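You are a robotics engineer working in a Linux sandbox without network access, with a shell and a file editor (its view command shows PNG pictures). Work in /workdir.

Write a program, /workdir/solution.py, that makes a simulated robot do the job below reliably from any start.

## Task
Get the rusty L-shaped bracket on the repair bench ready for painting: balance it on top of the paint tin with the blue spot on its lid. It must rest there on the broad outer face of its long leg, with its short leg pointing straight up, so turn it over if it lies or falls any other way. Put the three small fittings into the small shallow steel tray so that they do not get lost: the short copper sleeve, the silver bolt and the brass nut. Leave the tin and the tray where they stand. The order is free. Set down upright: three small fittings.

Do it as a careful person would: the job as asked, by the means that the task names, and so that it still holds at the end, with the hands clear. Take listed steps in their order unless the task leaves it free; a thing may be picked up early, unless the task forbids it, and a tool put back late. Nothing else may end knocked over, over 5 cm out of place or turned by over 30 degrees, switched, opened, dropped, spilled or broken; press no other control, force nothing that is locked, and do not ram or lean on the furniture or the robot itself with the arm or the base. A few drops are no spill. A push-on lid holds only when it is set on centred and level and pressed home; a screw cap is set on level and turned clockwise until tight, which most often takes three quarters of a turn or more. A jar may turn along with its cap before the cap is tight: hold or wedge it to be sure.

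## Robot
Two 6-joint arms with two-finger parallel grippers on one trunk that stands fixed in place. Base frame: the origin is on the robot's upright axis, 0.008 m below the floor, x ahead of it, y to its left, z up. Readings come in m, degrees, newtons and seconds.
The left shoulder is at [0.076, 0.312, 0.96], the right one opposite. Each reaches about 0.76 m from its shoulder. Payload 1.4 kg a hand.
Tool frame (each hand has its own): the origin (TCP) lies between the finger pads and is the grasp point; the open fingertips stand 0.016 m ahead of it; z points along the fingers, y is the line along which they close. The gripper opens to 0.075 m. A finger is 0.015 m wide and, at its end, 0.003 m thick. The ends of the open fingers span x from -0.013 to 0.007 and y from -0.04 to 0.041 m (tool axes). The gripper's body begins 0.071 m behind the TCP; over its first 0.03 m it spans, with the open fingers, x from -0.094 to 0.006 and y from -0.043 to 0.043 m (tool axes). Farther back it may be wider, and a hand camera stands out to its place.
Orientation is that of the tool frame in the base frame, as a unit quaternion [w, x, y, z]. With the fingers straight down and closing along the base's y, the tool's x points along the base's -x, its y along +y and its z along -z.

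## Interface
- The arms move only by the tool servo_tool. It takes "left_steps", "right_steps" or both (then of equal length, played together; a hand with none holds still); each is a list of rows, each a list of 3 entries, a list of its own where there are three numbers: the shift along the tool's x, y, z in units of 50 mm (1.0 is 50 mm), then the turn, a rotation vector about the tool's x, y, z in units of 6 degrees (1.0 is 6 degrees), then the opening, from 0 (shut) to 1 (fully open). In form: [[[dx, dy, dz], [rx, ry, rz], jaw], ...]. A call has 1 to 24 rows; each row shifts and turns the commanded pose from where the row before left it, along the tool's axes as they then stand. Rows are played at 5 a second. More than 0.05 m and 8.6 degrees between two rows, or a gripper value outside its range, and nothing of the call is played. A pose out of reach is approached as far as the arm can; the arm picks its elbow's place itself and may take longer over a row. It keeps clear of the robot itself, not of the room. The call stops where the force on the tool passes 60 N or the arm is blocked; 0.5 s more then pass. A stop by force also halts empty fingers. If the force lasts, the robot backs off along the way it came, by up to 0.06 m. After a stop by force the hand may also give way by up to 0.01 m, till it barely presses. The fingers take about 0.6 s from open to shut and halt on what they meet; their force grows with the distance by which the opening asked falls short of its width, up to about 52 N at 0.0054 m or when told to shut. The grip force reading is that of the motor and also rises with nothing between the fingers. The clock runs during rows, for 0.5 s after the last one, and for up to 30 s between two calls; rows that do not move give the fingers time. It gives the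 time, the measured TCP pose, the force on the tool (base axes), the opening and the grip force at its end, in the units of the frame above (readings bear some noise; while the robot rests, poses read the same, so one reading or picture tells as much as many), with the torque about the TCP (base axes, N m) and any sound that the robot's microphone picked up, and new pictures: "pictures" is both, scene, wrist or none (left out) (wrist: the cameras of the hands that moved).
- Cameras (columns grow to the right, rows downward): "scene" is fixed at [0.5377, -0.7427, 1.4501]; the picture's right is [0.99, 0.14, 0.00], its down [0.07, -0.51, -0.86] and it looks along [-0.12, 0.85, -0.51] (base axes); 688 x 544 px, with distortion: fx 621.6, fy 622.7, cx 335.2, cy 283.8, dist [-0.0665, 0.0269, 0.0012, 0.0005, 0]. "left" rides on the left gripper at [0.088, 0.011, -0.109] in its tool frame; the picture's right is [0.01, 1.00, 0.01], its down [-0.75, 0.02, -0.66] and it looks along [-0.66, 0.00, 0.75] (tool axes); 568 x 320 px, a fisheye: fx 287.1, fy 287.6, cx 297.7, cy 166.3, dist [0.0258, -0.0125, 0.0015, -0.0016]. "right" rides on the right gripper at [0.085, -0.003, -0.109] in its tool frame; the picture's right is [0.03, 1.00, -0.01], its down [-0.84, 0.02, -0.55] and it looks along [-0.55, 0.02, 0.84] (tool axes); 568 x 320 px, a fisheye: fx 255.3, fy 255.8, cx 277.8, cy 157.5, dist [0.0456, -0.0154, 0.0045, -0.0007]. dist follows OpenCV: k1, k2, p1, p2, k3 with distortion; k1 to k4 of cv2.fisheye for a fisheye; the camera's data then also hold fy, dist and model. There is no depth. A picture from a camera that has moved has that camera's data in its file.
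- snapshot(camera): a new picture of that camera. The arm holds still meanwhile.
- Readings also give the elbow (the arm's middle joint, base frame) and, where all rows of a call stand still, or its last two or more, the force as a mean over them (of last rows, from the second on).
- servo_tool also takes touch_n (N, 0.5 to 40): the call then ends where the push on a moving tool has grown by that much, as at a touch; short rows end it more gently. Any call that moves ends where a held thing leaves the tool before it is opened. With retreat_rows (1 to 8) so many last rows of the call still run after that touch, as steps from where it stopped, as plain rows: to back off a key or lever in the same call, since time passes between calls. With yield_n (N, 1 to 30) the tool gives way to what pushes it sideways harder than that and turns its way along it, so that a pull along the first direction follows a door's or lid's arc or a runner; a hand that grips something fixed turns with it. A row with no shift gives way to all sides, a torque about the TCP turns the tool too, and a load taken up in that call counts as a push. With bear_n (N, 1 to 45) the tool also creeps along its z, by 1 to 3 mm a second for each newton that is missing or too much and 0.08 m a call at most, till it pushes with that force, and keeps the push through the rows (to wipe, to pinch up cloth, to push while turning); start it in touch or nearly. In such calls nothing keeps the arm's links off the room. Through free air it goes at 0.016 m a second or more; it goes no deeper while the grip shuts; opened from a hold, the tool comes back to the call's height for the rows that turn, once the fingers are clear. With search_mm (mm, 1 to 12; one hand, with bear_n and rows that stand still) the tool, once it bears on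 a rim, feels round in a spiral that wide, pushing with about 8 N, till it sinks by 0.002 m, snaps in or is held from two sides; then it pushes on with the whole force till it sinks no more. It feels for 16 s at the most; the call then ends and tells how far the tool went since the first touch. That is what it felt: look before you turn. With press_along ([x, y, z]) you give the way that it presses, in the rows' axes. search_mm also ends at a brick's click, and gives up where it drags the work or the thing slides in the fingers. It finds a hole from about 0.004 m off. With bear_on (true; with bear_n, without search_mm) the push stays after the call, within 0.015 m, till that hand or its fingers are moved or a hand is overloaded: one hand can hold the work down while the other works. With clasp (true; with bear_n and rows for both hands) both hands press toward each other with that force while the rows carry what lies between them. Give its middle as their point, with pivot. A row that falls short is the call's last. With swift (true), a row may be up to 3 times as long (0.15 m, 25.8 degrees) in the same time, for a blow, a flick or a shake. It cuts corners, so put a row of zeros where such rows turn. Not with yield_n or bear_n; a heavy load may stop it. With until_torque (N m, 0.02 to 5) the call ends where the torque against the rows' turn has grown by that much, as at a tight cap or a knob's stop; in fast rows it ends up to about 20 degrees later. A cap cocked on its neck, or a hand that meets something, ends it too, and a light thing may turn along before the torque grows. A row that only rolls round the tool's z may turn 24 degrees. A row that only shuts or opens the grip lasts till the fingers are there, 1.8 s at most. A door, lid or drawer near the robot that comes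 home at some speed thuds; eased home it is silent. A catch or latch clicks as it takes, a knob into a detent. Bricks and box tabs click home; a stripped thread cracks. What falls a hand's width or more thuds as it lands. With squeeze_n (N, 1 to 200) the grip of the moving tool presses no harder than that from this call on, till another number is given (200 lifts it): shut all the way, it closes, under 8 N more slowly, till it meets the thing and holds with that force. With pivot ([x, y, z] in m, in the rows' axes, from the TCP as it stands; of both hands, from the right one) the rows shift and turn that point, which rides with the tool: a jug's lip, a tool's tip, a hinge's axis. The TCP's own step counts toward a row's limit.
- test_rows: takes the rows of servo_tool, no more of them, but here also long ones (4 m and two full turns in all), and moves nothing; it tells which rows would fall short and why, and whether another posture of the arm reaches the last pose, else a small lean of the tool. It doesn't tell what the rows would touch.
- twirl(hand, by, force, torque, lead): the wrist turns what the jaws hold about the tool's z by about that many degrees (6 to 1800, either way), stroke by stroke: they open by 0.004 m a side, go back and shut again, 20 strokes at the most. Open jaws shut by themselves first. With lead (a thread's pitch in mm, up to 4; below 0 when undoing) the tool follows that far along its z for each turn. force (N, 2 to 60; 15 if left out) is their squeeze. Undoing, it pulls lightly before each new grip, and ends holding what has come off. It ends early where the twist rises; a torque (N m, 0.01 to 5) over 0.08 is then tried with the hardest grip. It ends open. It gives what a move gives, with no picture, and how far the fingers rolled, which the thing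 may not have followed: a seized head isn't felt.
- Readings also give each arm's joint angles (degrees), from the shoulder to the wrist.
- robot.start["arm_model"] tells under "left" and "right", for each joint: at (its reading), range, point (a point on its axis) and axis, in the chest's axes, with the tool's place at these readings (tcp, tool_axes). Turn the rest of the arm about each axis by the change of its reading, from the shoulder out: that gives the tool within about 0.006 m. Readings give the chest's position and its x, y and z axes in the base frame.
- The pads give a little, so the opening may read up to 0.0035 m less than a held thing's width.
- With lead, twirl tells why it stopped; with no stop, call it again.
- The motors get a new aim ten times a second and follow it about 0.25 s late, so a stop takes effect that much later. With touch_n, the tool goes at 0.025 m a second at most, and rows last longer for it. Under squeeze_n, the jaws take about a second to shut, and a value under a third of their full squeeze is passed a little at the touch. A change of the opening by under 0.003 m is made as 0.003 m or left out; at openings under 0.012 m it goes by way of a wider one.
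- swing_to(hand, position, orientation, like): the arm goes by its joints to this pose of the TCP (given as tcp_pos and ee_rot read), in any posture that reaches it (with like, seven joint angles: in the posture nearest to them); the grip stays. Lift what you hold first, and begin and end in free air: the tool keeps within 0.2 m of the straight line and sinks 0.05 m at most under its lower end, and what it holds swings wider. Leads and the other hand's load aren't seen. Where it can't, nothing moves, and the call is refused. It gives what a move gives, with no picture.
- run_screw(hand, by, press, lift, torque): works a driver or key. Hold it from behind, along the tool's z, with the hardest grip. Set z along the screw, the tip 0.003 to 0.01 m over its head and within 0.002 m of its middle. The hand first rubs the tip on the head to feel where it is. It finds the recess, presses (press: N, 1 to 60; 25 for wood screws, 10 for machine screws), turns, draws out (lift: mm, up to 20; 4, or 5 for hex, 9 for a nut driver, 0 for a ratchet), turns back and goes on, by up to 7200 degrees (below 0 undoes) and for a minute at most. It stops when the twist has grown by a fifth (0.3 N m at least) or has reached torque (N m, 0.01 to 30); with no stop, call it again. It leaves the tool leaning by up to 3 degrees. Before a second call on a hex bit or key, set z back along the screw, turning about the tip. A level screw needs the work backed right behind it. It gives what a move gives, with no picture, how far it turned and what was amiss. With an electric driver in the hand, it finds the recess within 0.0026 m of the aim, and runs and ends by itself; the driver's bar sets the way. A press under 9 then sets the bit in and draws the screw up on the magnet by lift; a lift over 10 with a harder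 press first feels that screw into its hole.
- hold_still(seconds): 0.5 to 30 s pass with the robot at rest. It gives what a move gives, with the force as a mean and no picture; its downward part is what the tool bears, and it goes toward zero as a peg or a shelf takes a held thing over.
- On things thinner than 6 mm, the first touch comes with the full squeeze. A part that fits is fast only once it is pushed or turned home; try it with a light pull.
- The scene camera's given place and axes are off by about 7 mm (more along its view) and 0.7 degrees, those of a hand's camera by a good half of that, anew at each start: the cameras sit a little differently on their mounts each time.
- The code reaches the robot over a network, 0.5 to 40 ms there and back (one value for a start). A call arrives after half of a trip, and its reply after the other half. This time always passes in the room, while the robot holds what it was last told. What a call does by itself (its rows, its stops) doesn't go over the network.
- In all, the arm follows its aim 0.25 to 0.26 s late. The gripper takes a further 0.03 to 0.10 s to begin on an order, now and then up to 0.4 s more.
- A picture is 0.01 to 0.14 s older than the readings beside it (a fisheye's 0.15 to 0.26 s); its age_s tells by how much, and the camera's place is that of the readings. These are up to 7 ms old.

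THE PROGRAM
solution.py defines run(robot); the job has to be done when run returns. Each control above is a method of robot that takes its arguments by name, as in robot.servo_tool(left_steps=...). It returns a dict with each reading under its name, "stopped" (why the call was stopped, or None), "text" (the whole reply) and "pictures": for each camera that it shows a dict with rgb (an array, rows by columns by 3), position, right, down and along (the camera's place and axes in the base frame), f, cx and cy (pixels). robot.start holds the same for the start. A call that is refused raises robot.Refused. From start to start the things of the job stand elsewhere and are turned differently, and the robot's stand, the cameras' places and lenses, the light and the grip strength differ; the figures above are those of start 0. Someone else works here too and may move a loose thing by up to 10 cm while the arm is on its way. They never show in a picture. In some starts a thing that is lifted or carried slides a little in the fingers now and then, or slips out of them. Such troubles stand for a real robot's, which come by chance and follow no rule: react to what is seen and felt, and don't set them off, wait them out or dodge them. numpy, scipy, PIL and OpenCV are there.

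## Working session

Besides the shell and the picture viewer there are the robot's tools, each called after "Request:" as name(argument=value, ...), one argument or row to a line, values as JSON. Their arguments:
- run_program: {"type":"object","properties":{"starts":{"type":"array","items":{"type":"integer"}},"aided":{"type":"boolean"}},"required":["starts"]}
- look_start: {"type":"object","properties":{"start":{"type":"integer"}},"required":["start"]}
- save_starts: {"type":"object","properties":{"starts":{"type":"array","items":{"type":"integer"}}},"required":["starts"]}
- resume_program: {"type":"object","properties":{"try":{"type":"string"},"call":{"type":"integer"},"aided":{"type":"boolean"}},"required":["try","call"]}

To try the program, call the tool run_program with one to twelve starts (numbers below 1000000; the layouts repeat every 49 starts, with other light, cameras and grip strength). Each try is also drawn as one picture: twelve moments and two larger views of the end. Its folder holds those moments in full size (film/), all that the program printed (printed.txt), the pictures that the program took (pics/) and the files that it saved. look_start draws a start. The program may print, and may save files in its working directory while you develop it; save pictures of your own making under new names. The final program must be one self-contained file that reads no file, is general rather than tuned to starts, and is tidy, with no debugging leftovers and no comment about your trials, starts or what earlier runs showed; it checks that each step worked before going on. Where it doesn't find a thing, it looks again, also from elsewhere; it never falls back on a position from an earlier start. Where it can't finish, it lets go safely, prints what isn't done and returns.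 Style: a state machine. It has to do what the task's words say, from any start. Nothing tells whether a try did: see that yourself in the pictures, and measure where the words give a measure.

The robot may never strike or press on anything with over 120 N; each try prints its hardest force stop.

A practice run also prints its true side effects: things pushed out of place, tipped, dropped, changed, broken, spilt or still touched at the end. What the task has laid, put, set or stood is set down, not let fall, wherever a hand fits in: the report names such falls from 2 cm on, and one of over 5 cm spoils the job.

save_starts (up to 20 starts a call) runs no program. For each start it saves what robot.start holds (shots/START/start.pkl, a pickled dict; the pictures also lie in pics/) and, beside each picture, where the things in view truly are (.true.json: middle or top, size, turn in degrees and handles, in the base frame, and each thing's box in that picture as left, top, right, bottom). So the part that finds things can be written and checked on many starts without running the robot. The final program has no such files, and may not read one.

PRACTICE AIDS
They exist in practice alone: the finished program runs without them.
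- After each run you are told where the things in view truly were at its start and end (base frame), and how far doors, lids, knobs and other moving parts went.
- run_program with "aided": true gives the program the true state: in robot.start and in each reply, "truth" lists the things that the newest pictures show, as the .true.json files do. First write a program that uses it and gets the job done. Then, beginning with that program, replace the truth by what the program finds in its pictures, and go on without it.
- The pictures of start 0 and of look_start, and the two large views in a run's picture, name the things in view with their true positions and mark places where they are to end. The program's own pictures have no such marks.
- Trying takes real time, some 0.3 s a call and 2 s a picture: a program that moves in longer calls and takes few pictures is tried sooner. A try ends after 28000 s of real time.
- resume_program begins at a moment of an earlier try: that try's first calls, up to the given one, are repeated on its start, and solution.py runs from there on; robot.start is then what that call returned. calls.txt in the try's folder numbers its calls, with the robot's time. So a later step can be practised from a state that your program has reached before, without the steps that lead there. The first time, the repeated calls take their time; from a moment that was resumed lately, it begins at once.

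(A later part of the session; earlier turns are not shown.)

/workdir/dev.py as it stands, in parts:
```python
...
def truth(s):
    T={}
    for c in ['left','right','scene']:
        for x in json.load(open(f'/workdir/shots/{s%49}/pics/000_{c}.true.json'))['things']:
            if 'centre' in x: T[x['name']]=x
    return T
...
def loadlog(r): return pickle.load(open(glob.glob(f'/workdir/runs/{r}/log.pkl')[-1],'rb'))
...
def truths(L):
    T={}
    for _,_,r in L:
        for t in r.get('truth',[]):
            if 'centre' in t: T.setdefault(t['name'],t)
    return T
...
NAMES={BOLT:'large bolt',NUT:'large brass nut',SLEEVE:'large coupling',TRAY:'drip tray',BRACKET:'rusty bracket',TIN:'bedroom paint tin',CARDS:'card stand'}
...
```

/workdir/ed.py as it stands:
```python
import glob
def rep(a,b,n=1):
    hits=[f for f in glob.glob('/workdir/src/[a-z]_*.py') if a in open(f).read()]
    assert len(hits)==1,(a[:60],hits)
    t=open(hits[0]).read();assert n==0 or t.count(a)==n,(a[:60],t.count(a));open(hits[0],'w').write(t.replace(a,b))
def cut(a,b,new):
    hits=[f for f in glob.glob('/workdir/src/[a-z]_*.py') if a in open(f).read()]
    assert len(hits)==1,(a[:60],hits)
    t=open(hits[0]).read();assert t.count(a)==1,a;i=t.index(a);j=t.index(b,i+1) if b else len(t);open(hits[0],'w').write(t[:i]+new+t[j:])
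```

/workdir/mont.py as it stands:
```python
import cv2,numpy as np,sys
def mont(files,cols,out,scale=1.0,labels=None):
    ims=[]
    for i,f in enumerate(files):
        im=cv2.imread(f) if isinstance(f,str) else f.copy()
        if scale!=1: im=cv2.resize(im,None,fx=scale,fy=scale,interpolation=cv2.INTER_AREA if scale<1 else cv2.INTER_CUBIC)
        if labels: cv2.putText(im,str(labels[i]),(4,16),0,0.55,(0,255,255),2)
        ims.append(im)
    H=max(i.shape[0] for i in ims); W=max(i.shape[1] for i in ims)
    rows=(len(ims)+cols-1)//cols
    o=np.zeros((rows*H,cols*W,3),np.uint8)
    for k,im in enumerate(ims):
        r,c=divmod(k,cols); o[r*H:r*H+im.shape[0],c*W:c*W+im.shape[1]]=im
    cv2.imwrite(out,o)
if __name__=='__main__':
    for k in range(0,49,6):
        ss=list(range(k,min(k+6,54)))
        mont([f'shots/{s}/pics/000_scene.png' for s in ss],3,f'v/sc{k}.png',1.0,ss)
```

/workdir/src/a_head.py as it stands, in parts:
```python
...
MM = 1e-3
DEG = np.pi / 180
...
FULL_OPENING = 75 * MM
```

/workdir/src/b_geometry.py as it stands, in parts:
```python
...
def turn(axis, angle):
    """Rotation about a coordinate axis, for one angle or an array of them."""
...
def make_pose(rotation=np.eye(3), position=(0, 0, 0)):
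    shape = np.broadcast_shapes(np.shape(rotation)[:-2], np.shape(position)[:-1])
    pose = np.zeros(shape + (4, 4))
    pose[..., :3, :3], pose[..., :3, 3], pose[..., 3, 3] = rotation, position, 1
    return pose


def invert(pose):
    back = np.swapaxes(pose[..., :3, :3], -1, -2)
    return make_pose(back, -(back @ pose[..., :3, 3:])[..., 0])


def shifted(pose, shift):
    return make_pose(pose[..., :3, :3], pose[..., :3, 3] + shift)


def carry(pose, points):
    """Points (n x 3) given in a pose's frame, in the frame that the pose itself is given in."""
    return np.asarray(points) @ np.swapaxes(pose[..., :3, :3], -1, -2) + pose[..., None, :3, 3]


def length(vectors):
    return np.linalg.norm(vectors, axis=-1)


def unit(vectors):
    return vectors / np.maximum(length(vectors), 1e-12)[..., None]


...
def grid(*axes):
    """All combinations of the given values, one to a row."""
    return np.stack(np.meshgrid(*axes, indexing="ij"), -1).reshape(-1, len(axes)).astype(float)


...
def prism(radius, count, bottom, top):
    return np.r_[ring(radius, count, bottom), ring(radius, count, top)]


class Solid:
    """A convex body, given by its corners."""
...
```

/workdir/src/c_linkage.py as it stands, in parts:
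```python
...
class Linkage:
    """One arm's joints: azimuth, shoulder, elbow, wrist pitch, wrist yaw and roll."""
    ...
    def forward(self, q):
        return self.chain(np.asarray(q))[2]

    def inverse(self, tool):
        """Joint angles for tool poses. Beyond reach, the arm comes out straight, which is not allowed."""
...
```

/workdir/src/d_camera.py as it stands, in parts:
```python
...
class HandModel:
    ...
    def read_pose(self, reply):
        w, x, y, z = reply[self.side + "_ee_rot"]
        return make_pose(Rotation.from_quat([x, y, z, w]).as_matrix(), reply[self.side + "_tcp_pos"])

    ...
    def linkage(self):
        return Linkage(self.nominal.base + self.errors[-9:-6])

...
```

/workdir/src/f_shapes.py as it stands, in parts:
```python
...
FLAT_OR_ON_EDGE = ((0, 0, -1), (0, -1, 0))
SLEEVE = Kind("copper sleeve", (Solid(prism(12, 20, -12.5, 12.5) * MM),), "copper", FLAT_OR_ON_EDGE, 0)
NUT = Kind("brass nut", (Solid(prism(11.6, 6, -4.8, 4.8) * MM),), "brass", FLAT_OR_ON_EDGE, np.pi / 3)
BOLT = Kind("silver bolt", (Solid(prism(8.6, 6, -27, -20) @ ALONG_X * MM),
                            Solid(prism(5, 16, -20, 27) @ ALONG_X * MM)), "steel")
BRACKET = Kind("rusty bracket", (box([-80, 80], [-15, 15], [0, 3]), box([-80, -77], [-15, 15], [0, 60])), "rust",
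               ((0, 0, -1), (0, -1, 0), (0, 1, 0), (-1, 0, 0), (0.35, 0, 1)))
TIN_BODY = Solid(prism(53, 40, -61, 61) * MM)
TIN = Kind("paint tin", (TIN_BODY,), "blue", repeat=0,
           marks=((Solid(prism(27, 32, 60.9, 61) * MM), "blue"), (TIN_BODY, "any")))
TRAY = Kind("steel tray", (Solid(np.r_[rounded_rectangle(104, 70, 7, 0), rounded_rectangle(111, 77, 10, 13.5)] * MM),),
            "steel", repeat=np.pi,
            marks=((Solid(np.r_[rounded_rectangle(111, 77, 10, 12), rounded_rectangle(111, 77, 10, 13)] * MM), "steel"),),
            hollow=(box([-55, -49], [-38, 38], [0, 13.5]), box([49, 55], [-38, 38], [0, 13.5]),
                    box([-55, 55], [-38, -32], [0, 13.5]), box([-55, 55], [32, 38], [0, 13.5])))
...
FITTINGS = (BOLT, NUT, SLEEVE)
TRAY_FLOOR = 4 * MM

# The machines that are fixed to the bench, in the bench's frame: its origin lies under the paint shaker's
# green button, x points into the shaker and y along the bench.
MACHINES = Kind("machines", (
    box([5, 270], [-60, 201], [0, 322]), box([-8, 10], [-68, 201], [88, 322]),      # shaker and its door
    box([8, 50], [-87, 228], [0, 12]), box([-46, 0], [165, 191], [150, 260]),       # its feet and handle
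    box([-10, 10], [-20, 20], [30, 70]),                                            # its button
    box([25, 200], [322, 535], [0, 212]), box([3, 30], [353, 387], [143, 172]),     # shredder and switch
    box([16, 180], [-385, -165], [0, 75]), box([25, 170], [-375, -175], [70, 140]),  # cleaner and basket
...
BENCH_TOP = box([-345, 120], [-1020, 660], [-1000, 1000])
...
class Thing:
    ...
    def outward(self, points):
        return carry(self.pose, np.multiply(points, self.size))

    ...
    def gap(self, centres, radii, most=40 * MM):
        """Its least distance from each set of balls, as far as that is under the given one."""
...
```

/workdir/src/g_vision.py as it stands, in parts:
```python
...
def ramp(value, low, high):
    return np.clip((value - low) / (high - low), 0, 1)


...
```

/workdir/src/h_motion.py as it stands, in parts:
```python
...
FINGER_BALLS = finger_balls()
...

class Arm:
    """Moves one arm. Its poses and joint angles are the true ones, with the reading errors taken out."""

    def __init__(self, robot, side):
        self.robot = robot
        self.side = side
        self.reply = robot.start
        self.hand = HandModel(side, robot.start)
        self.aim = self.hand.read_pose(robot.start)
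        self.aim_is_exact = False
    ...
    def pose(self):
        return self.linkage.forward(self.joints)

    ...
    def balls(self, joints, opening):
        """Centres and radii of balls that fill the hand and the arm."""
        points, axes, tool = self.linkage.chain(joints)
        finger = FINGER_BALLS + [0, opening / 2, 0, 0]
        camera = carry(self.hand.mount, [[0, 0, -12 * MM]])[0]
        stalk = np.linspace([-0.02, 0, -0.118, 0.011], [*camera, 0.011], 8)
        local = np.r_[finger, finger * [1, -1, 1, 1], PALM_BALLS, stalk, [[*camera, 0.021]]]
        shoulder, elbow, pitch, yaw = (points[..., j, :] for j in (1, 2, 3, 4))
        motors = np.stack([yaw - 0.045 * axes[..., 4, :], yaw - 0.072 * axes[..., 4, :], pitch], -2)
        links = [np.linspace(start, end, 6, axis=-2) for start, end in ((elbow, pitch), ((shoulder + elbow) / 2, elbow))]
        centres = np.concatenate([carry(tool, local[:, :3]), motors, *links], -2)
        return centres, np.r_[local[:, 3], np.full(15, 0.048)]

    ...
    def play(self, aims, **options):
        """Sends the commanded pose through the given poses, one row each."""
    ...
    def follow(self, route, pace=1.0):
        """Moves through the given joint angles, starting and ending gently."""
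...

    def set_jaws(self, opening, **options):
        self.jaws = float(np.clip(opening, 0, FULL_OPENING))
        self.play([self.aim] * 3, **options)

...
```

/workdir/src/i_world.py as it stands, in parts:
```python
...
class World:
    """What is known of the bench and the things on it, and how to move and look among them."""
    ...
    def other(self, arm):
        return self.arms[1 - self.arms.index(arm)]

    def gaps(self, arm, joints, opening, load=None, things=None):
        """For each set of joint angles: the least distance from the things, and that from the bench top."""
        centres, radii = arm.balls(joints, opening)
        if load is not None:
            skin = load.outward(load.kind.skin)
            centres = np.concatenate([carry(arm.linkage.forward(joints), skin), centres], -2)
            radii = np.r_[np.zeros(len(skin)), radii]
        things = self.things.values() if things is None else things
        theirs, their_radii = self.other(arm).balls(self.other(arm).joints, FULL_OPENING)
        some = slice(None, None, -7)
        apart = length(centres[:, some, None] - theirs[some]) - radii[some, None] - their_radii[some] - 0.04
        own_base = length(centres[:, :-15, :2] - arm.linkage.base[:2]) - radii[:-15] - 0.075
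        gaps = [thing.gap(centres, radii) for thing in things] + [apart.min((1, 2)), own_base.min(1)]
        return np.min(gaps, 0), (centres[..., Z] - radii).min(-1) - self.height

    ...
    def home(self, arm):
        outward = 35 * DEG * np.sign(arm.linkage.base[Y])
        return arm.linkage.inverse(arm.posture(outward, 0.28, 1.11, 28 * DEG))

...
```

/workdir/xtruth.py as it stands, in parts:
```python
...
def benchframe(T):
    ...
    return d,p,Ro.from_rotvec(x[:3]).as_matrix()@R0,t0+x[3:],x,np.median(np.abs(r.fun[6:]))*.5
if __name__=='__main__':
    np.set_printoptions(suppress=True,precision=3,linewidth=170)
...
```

```bash
cd /workdir; python - <<'E'
from ed import *
rep("prism(8.6, 6, -27, -20)","prism(8.1, 6, -27, -21)");rep("prism(5, 16, -20, 27)","prism(4.1, 16, -21, 27)")
rep("prism(11.6, 6, -4.8, 4.8)","prism(11.8, 6, -4.8, 4.8)");rep("prism(12, 20, -12.5, 12.5)","prism(11.6, 20, -12.2, 12.2)")
rep("prism(53, 40, -61, 61)","prism(52.5, 40, -62.5, 62.5)");rep("prism(27, 32, 60.9, 61)","prism(26.3, 32, 62.4, 62.5)")
rep("TRAY_FLOOR = 4 * MM","TRAY_FLOOR = 4 * MM\nTIN_LID = 62.5 * MM\nBRACKET_BALANCE = -12 * MM  # along the long leg, between its middle and the centre of mass")
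rep("[[*camera, 0.021]]","[[*camera, 0.017]]")
rep("""    def set_jaws(self""","""    def glide(self, start, end, pace=0.4):
        \"\"\"Moves the TCP along a straight line between two poses of the same orientation.\"\"\"
        self.follow(self.linkage.inverse(np.linspace(start, end, 6)[1:]), pace)

    def nudge(self, shift):
        nominal = self.hand.nominal
        joints = np.clip(nominal.inverse(shifted(self.aim, shift)), Linkage.LOWEST - DEG, Linkage.HIGHEST + DEG)
        self.play(nominal.forward(np.linspace(nominal.inverse(self.aim), joints, 2 + int(length(shift) / (8 * MM)))[1:]))

    def settle(self, goal, tolerance=1.5 * MM):
        \"\"\"Takes out what the soft joints leave between the TCP and its goal.\"\"\"
        for _ in range(5):
            miss = (goal - self.pose)[:3, 3]
            if length(miss) > tolerance:
                self.nudge(0.8 * miss)

    def feel_towards(self, goal, way, beyond=0.0):
        \"\"\"Goes on in small steps till the goal is passed by so much or the hand is held up; returns what is left.\"\"\"
        left, sent = [], [0.0]
        for _ in range(30):
            miss = (goal - self.pose)[:3, 3]
            left.append(miss @ way)
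            since = np.flatnonzero(sent[-1] - np.array(sent) >= 5.5 * MM)
            lag = (self.aim - self.hand.read_pose(self.reply))[:3, 3] @ way
            held_up = len(since) > 0 and left[since[-1]] - left[-1] < 1.5 * MM and lag > 9 * MM
            if held_up or left[-1] + beyond < 0.5 * MM:
                break
            step = min(max(0.4 * left[-1], 2 * MM), left[-1] + beyond)
            self.nudge(step * way + 0.7 * (miss - left[-1] * way))
            sent.append(sent[-1] + step)
        return left[-1]

    def set_jaws(self""")
E
cat > src/j_plan.py <<'E'
# ---------------------------------------------------------------------------------------- planning

STAND_OFF = 45 * MM
UP = np.array([0, 0, 1.0])


@dataclass
class Visit:
    """How the hand comes to a thing, or leaves it."""

    tool: np.ndarray    # the hand's pose at the thing
    back: np.ndarray    # the direction in which it draws back
    opening: float

    @property
    def outside(self):
        return shifted(self.tool, STAND_OFF * self.back)


@dataclass
class Transfer:
    """One pick and place."""

    arm: Arm
    thing: Thing
    width: float
    take: Visit
    put: Visit
    goal: np.ndarray    # where the thing is to stand
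    support: Thing      # what it is to stand on
    dragged: bool = False


def pinches(thing):
    """Where the fingers may meet a thing, in its own frame: rows of centre, closing direction, width and cost."""
    def rows(part, centres, directions, misfit=0.0):
        centres, directions = np.array(centres, float), np.array(directions, float)
        table = np.c_[directions, np.ptp(part.corners @ directions.T, axis=0), misfit + np.zeros(len(directions))]
        return [np.r_[centre[:3] * MM, sign * row[:3], row[3], row[4] + centre[3]]
                for centre in centres for row in table for sign in (1, -1)]

    kind = thing.kind
    slants = np.array([0, -12, 12, -22, 22, -32, 32, -40, 40, -48, 48, -56, 56]) * DEG
    if kind is BRACKET:
        long_leg, short_leg = kind.parts
        on_short_leg = [(-78.5, y, z, abs(y) / 10 + abs(z - 32) / 20) for y in (-7, 0, 7) for z in (20, 32, 42, 52)]
        return np.array(rows(short_leg, on_short_leg, [(1, 0, 0)])
                        + rows(short_leg, [(-78.5, 0, 20, 0.2), (-78.5, 0, 32, 0)], [(0, 1, 0)], 0.8)
                        + rows(long_leg, [(-21, 0, 1.5, 1)], [(0, 0, 1)])
                        + (rows(long_leg, [(-21, 0, 1.5, 1)], [(0, 1, 0)]) if thing.rest > 2 else []))
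    if kind is BOLT:
        on_shank = [(x, 0, 0, abs(x + 5) / 15) for x in (-11, -5, 4, 13, 21)]
        return np.array(rows(kind.parts[1], on_shank, turn(X, slants)[..., Y])
                        + rows(Solid(kind.corners), [(0, 0, 0, 1.5)], [kind.rests[0][X, :3]]))
    around, slant = grid(np.arange(0, 180, 7.5) * DEG, slants if thing.rest == 0 else [0]).T
    directions = (turn(Z, around) @ turn(Y, slant))[..., X]
    if kind is NUT:
        return np.array(rows(kind.parts[0], [(0, 0, 0, 0)], directions, (np.abs(around % (60 * DEG) / DEG - 30) / 14) ** 2))
    return np.array(rows(kind.parts[0], [(0, 0, z, abs(z - 2) / 20) for z in (-5, 0, 5, 10)], directions))


class Planner:
    """Chooses the arm, the grip and the place for moving a thing."""

    def __init__(self, world):
        self.world = world

    def shortlist(self, costs, count):
        """The cheapest choices, mixed with others at random."""
        order = np.argsort(costs)
        return np.r_[order[:count // 2], self.world.random.permutation(order[count // 2:])[:count // 2]]

    @staticmethod
    def awkwardness(arm, joints):
        """The cost of postures; infinite where they are out of reach."""
        margin = arm.margin(joints)
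        lean = np.pi - joints[..., 1:4].sum(-1)
        cost = (0.6 * (lean - 20 * DEG) ** 2 + 0.5 * joints[..., 4] ** 2 + 0.12 * joints[..., 5] ** 2
                + 0.6 * ramp(margin, 10 * DEG, 0))
        return np.where(margin > 0, cost, np.inf)

    @staticmethod
    def tightness(gaps):
        return np.where(gaps > 1 * MM, 4 * ramp(gaps, 14 * MM, 0) ** 2, np.inf)

    def grips(self, arm, thing, slanted):
        """The tool poses at which the arm can take hold of the thing, with the widths and costs."""
        table = pinches(thing)
        slant = np.abs(table[:, 3:6] @ thing.pose[Z, :3])
        table = table[(slant > 0.1) & (slant < 0.85) if slanted else slant < 0.1]
        which, lean = grid(np.arange(len(table)), np.arange(-54, 85, 3) * DEG).T
        table = table[which.astype(int)]
        closing = table[:, 3:6] @ thing.pose[:3, :3].T
        sideways = unit(np.cross(UP, closing))
        rotation = np.stack([sideways, closing, np.cross(sideways, closing)], -1) @ turn(Y, lean)
        tools = make_pose(rotation, thing.outward(table[:, :3]) - rotation @ [0.5 * MM, 0, 10 * MM])
        widths = table[:, 6] * thing.size
        floor = thing.outward(thing.kind.corners)[:, Z].min()
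        tools[:, Z, 3] += np.maximum(floor + 0.8 * MM - fingertip_height(tools, widths + 3 * MM), 0)
        joints = arm.linkage.inverse(tools)
        costs = table[:, 7] + 4 * np.abs(closing[:, Z]) + self.awkwardness(arm, joints)
        usable = np.flatnonzero(np.isfinite(costs) & ((tools @ arm.hand.mount)[:, Z, 3] > self.world.height + 14 * MM))
        usable = usable[self.shortlist(costs[usable], 700)]
        others = [other for other in self.world.things.values() if other.kind is not thing.kind]
        around, _ = self.world.gaps(arm, joints[usable], widths[usable] + 10 * MM, things=others)
        own, _ = self.world.gaps(arm, joints[usable], widths[usable] + 10 * MM, things=[thing])
        _, below = self.world.gaps(arm, joints[usable], widths[usable] + 3 * MM, things=[])
        costs[usable] += self.tightness(around)
        usable = usable[np.isfinite(costs[usable]) & (own > 1.5 * MM) & (below > 0)]
        return tools[usable], widths[usable], costs[usable]

    def visit(self, arm, thing, tool, width):
        """The roomiest straight way for the hand to and from a thing, and for the thing in the hand."""
        others = [other for other in self.world.things.values() if other.kind is not thing.kind]
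        load = replace(thing, pose=invert(tool) @ thing.pose)
        upward = unit(UP - tool[Z, Y] * tool[:3, Y])
        best, best_room = None, 0.0
        for share in (0.25, 0.0, 0.6, 1.0):
            back = unit((1 - share) * upward - share * tool[:3, Z])
            joints = arm.linkage.inverse(shifted(tool, np.linspace(0, STAND_OFF, 10)[:, None] * back))
            if arm.margin(joints).min() < 0:
                continue
            loaded = self.world.gaps(arm, joints[2:], width, load, others)[0].min()
            for spare in np.array([26, 16, 10]) * MM:
                opening = min(width + spare, FULL_OPENING)
                empty = self.world.gaps(arm, joints, opening, things=others + [thing])[0].min()
                room = min(empty, 8 * MM) * min(loaded, 5 * MM)
                if empty > 0.5 * MM and room > 1.15 * best_room:
                    best, best_room = Visit(tool, back, opening), room
        return best

    def transfer(self, thing, goals, goal_costs, support):
        """The best way of taking the thing to one of the goals."""
        choices = []
        others = [other for other in self.world.things.values() if other.kind is not thing.kind]
        for arm in self.world.arms:
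            tools, widths, costs = self.grips(arm, thing, slanted=False)
            some = self.shortlist(costs, 80)
            tools, widths, costs = tools[some], widths[some], costs[some]
            puts = goals @ (invert(thing.pose) @ tools)[:, None]
            joints = arm.linkage.inverse(puts)
            costs = costs[:, None] + goal_costs + self.awkwardness(arm, joints)
            pairs = np.argwhere(np.isfinite(costs))
            grip, goal = pairs[self.shortlist(costs[np.isfinite(costs)], 1200)].T
            around, below = self.world.gaps(arm, joints[grip, goal], widths[grip] + 10 * MM, things=others)
            totals = costs[grip, goal] + self.tightness(around)
            choices += [(total, arm, tools[i], widths[i], puts[i, j], goals[j])
                        for total, i, j, clear in zip(totals, grip, goal, below > 0) if clear and np.isfinite(total)]
        for k in self.shortlist([choice[0] for choice in choices], 40):
            _, arm, tool, width, put_tool, goal = choices[k]
            take = self.visit(arm, thing, tool, width)
            put = take and self.visit(arm, replace(thing, pose=goal), put_tool, width)
            if put:
                return Transfer(arm, thing, width, take, put, goal, support)
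        return None

    def room(self, thing, poses):
        """The thing's distance from all the others, at each pose."""
        skin = carry(poses, thing.kind.skin * thing.size)
        return np.min([other.gap(skin, 0.0, 80 * MM) for other in self.world.things.values() if other.kind is not thing.kind], 0)

    @staticmethod
    def standing(thing, frame, places, rest=0, step=10):
        """The thing's poses at the given places of a frame, turned every way."""
        resting = make_pose(thing.kind.rests[rest][:3, :3], thing.kind.rests[rest][:3, 3] * thing.size)
        ways = make_pose(turn(Z, np.arange(0, 360, step) * DEG)) @ resting
        if thing.kind in (NUT, SLEEVE) and thing.rest != rest:
            ways = np.r_[ways, ways @ make_pose(turn(X, np.pi))]
        return (frame @ make_pose(position=places)[:, None] @ ways).reshape(-1, 4, 4)

    def goals(self, thing):
        """The poses in which the job wants the thing, their costs, and what it then stands on."""
        if thing.kind is BRACKET:
            tin = self.world.things[TIN]
            poses = self.standing(thing, tin.pose, np.array([[0, 0, TIN_LID * tin.size]]), step=5)
            poses = poses @ make_pose(position=[-BRACKET_BALANCE * thing.size, 0, 0])
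            return poses, self.tightness(self.room(thing, shifted(poses, 14 * MM * UP))), tin
        tray = self.world.things[TRAY]
        places = grid(np.linspace(-33, 33, 11) * MM, np.linspace(-18, 18, 7) * MM, [TRAY_FLOOR])
        poses = self.standing(thing, tray.pose, places, step=15)
        room = self.room(thing, poses)
        poses, room = poses[room > 3 * MM], room[room > 3 * MM]
        spots = carry(tray.pose, places + 5 * MM * UP)
        free = np.min([other.gap(spots[:, None], 0.0) for other in self.world.things.values() if other.kind is not thing.kind], 0)
        left_over = np.minimum(free, Solid(thing.kind.corners).distance(carry(invert(poses), spots))).max(1, initial=0)
        more_to_come = any(not self.world.in_tray(kind) for kind in FITTINGS if kind is not thing.kind)
        return poses, self.tightness(room) + 3 * more_to_come * ramp(left_over, 32 * MM, 16 * MM), tray

    def to_goal(self, thing):
        return self.transfer(thing, *self.goals(thing))

    def to_stopover(self, thing):
        """Moves the thing to a free spot of the bench from which it is easier to go on, and rights it if it can."""
        bench = self.world.things[MACHINES]
        target = self.world.things[TIN if thing.kind is BRACKET else TRAY].position
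        shoulder = min((arm.linkage.base for arm in self.world.arms), key=lambda base: length(base - target))
        places = grid(np.arange(-0.27, -0.06, 0.04), np.arange(-0.62, 0.4, 0.04), [0])
        places = places[length(bench.outward(places) - thing.position) < 0.45]
        next_rests = [[0], [1, 2]] if thing.rest > 2 else [[0]]
        for rests in next_rests + ([[thing.rest]] if thing.rest else []):
            poses = np.concatenate([self.standing(thing, bench.pose, places, rest, step=20) for rest in rests])
            room = self.room(thing, poses)
            from_edge = bench.inward(carry(poses, thing.kind.corners))[..., X].min(1) - BENCH_TOP.low[X]
            costs = (25 * np.maximum(length((poses[:, :3, 3] - shoulder)[:, :2]) - 0.47, 0) + 4 * ramp(room, 80 * MM, 0)
                     + 2 * ramp(from_edge, 0.1, 0) + 2 * length(poses[:, :3, 3] - thing.position))
            free = (room > 15 * MM) & (from_edge > 20 * MM)
            transfer = self.transfer(thing, poses[free], costs[free], bench)
            if transfer:
                return transfer
        return None

    def drag_nearer(self, thing):
        """For a thing too far off for level jaws: slanted jaws reach farther, and slide it along the bench."""
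        others = [other for other in self.world.things.values() if other.kind is not thing.kind]
        choices = [(cost, arm, tool, width) for arm in self.world.arms
                   for tool, width, cost in zip(*self.grips(arm, thing, slanted=True))]
        for k in self.shortlist([choice[0] for choice in choices], 30):
            _, arm, tool, width = choices[k]
            take = self.visit(arm, thing, tool, width)
            inward = (arm.linkage.base - thing.position) * [1, 1, 0]
            angle, distance = grid(np.arange(-60, 61, 15) * DEG, np.arange(0.03, 0.15, 0.02)).T
            shifts = turn(Z, angle) @ unit(inward) * distance[:, None]
            costs = (30 * np.maximum(length(inward - shifts) - 0.64, 0) + 5 * distance
                     + 2 * ramp(self.room(thing, shifted(thing.pose, shifts)), 40 * MM, 0))
            load = replace(thing, pose=invert(tool) @ thing.pose)
            for shift in shifts[np.argsort(costs)] if take else ():
                joints = arm.linkage.inverse(shifted(tool, np.linspace(0.1, 1, 15)[:, None] * shift))
                if arm.margin(joints).min() > 0 and self.world.gaps(arm, joints, width, load, others)[0].min() > 3 * MM:
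                    goal = shifted(thing.pose, shift)
                    put = self.visit(arm, replace(thing, pose=goal), shifted(tool, shift), width)
                    if put:
                        return Transfer(arm, thing, width, take, put, goal, self.world.things[MACHINES], dragged=True)
        return None
E
python - <<'E'
from ed import *
rep("""class Arm:
""","""def fingertip_height(tool, opening):
    \"\"\"The height of the fingertips' lowest corner.\"\"\"
    x, y, z = np.moveaxis(tool[..., Z, :3], -1, 0)
    return tool[..., Z, 3] + np.minimum(7 * x, -6 * x) * MM + 16 * MM * z - np.abs(y) * (opening / 2 + 3 * MM)


class Arm:
""")
rep("""        finger = FINGER_BALLS + [0, opening / 2, 0, 0]
""","")
rep("""np.r_[finger, finger * [1, -1, 1, 1], PALM""","""np.r_[FINGER_BALLS, FINGER_BALLS * [1, -1, 1, 1], PALM""")
rep("""        return centres, np.r_[local""","""        spread = (tool[..., :3, Y] * np.expand_dims(opening, -1) / 2)[..., None, :]
        centres[..., :2 * len(FINGER_BALLS), :] += np.repeat([1, -1], len(FINGER_BALLS))[:, None] * spread
        return centres, np.r_[local""")
rep("""        centres, radii = arm.balls(joints, opening)
""","""        if len(joints) == 0:
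            return np.zeros(0), np.zeros(0)
        centres, radii = arm.balls(joints, opening)
""")
cut("        some = slice(None, None, -7)","        own_base","""        theirs = theirs[their_radii > 0.03]
        apart = length(centres[:, ::-3, None] - theirs) - radii[::-3, None] - 0.11
""")
rep("""    def gaps(self""","""    def in_tray(self, kind):
        if kind not in self.things or TRAY not in self.things:
            return False
        corners = self.things[TRAY].inward(self.things[kind].outward(kind.corners))
        return (np.abs(corners[:, :2]) < TRAY.parts[0].high[:2] - MM).all()

    def gaps(self""")
E
cat > t7.py <<'E'
from dev import *
import xtruth
class Mock:
    def __init__(s,k): s.start=pickle.load(open(f'shots/{k}/start.pkl','rb'))
def alltruth(s):
    T=truth(s)
    for k in (s+49,):
        if k<60: T={**xtruth.truth(k),**T}
    for f in glob.glob(f'runs/011_start{s}'): T={**truths(loadlog(f[5:])),**T}
    return T
def world(s):
    T=alltruth(s);b=xtruth.benchframe(T)
    if b is None: return None
    W=World(Mock(s));W.calibration.height=b[0][2];W.things[MACHINES]=Thing(MACHINES,make_pose(b[1],b[0]))
    for a in W.arms:
        P=a.linkage.forward(W.home(a));a.reply=dict(a.reply,**{a.side+'_tcp_pos':P[:3,3],a.side+'_ee_rot':np.roll(Rotation.from_matrix(P[:3,:3]).as_quat(),1)})
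    for k,n in NAMES.items():
        if n in T: W.things[k]=Thing(k,make_pose(turn(Z,(T[n]['yaw']+30*(k is NUT))*DEG),T[n]['centre'][:2]+[W.height])@k.rests[0])
    return W
def desc(t):
    f=lambda v:'p%.0f s%.0f o%.0f'%(np.arccos(-v.tool[2,2])/DEG*np.sign(-v.tool[2,0]+1e-9),np.arcsin(v.tool[2,1])/DEG,(v.opening-t.width)*1e3)
    return f'{t.thing.kind.name.split()[1][:3]}{t.thing.rest}{t.arm.side[0].upper()} w{t.width*1e3:.0f} {f(t.take)}/{(t.put.opening-t.width)*1e3:.0f}'
def solve(W,todo):
    P=Planner(W);o=[]
    for it in range(9):
        if not todo: break
        t=next(((n,t) for n,f in enumerate((P.to_goal,P.to_stopover,P.drag_nearer)) for k in todo for t in [f(W.things[k])] if t),None)
        if t is None: break
        n,t=t;k=t.thing.kind;W.things[k]=replace(t.thing,pose=t.goal);o.append(['','STOP ','DRAG '][n]+desc(t))
        if n==0: todo.remove(k)
    return ' | '.join(o)+(' FAIL %s'%[k.name for k in todo] if todo else '')
if __name__=='__main__':
  for s in map(int,sys.argv[1:]):
    W=world(s)
    if W is None or TRAY not in W.things: continue
    t0=time.time();o=solve(W,[k for k in (*FITTINGS,BRACKET) if k in W.things]);print(s,'%.0fs'%(time.time()-t0),o,flush=True)
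E
python t7.py 0 1 6 8 14 > v/o1 2>&1 & python t7.py 19 27 28 32 35 40; wait; cat v/o1
```

```text
19 11s nut0L w20 p42 s0 o26/16 | STOP bra0R w3 p18 s0 o26/26 | STOP bra0R w3 p21 s0 o26/26 | STOP bra0R w3 p21 s0 o26/26 | STOP bra0R w3 p21 s0 o26/26 | STOP bra0R w3 p21 s0 o26/26 | STOP bra0R w3 p21 s0 o26/26 | STOP bra0R w3 p21 s0 o26/26 | STOP bra0R w3 p21 s0 o26/26 FAIL ['silver bolt', 'copper sleeve', 'rusty bracket']
27 13s bol0L w8 p27 s0 o26/16 | nut0L w20 p48 s0 o26/16 | bra0R w3 p39 s0 o26/26 | STOP sle0L w23 p39 s0 o26/26 | STOP sle0L w23 p21 s0 o26/26 | STOP sle0L w23 p21 s0 o26/26 | STOP sle0L w23 p21 s0 o26/26 | STOP sle0L w23 p21 s0 o26/26 | STOP sle0L w23 p21 s0 o26/26 FAIL ['copper sleeve']
28 3s nut0L w20 p30 s0 o26/16 | sle0L w23 p27 s0 o26/16 | bra0R w3 p48 s0 o26/26 FAIL ['silver bolt']
32 3s nut0L w22 p48 s0 o26/16 | DRAG bol0L w8 p54 s-22 o26/26 | bol0L w8 p48 s0 o26/16 FAIL ['copper sleeve', 'rusty bracket']
35 4s nut0L w20 p30 s0 o26/16 | sle0L w23 p18 s0 o26/16 | bra0R w3 p42 s0 o26/26 FAIL ['silver bolt']
40 13s nut0L w20 p33 s0 o26/16 | STOP bra0R w30 p36 s0 o26/26 | STOP bra0R w3 p45 s0 o26/26 | STOP bra0R w3 p21 s0 o26/26 | STOP bra0R w3 p21 s0 o26/26 | STOP bra0R w3 p21 s0 o26/26 | STOP bra0R w3 p21 s0 o26/26 | STOP bra0R w3 p21 s0 o26/26 | STOP bra0R w3 p21 s0 o26/26 FAIL ['silver bolt', 'copper sleeve', 'rusty bracket']
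0 2s bol0L w8 p42 s0 o16/26 | nut0L w20 p33 s0 o26/10 | sle0L w23 p54 s0 o16/26 | bra0R w3 p45 s0 o26/26
1 4s bol0L w8 p24 s0 o26/26 | nut0L w20 p30 s0 o26/10 | sle0L w23 p21 s0 o26/10 | bra0R w3 p39 s0 o26/26
6 33s nut0L w20 p36 s0 o26/16 | sle0R w23 p36 s0 o26/16 | DRAG bol0L w8 p58 s32 o26/26 | STOP bol0L w8 p51 s0 o26/26 | STOP bol0R w8 p15 s0 o26/26 | STOP bol0R w8 p18 s0 o26/26 | STOP bol0R w8 p18 s0 o26/26 | STOP bol0R w8 p18 s0 o26/26 | STOP bol0R w8 p18 s0 o26/26 FAIL ['silver bolt', 'rusty bracket']
8 13s nut0R w20 p33 s0 o26/16 | sle0R w23 p54 s0 o16/26 | bra0R w30 p45 s0 o26/26 | DRAG bol0R w8 p43 s-32 o16/26 | STOP bol0R w54 p42 s0 o21/21 | STOP bol0R w54 p33 s0 o21/21 | STOP bol0R w8 p-24 s0 o26/26 | STOP bol0R w8 p-24 s0 o26/26 | STOP bol0R w8 p-24 s0 o26/26 FAIL ['silver bolt']
14 12s nut0L w20 p30 s0 o26/16 | bra0R w3 p33 s0 o26/26 | DRAG bol0L w8 p37 s22 o26/26 | bol0L w54 p24 s0 o21/10 | DRAG sle0L w32 p58 s32 o16/26 | sle0L w23 p54 s0 o26/16
```

```bash
cd /workdir && wc -l src/* && cat build.py && cat devtail.py
```

```text
   23 src/a_head.py
   87 src/b_geometry.py
   66 src/c_linkage.py
  148 src/d_camera.py
  156 src/e_calib.py
  126 src/f_shapes.py
  204 src/g_vision.py
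  165 src/h_motion.py
  141 src/i_world.py
  233 src/j_plan.py
 1349 total
import glob,sys,re
parts=[open(f).read() for f in sorted(glob.glob('src/[a-z]_*.py'))]
mode=sys.argv[1] if len(sys.argv)>1 else 'dev'
if mode.endswith('.py'): parts.append(open(mode).read())
t='\n\n'.join(parts)
if mode=='final': t=re.sub(r'(?m)^ *note\(.*\n','',t)
else: t+=open('devtail.py').read()
open('solution.py','w').write(t);print(t.count('\n'),'lines')


# ---- development recorder
import pickle as _pk, time as _tm, traceback as _tb
class _Rec:
    def __init__(s, r): s._r = r; s.start = r.start; s.Refused = r.Refused; s.log = [("start", {}, dict(r.start))]
    def __getattr__(s, n):
        def f(**k):
            o = getattr(s._r, n)(**k); s.log.append((n, k, dict(o))); return o
        return f
_run = run
_NOTES = []
def note(*a): _NOTES.append(f"[{len(_REC.log) - 1}] " + " ".join(str(x) for x in a))
def run(robot):
    global _REC
    np.set_printoptions(suppress=True, precision=3, linewidth=200)
    _REC = _Rec(robot); t = _tm.process_time()
    try: _run(_REC)
    except Exception: print(_tb.format_exc()[-700:])
    finally:
        note("cpu", round(_tm.process_time() - t))
        _pk.dump(_REC.log, open("log.pkl", "wb")); open("notes.txt", "w").write("\n".join(_NOTES) + "\n")
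```

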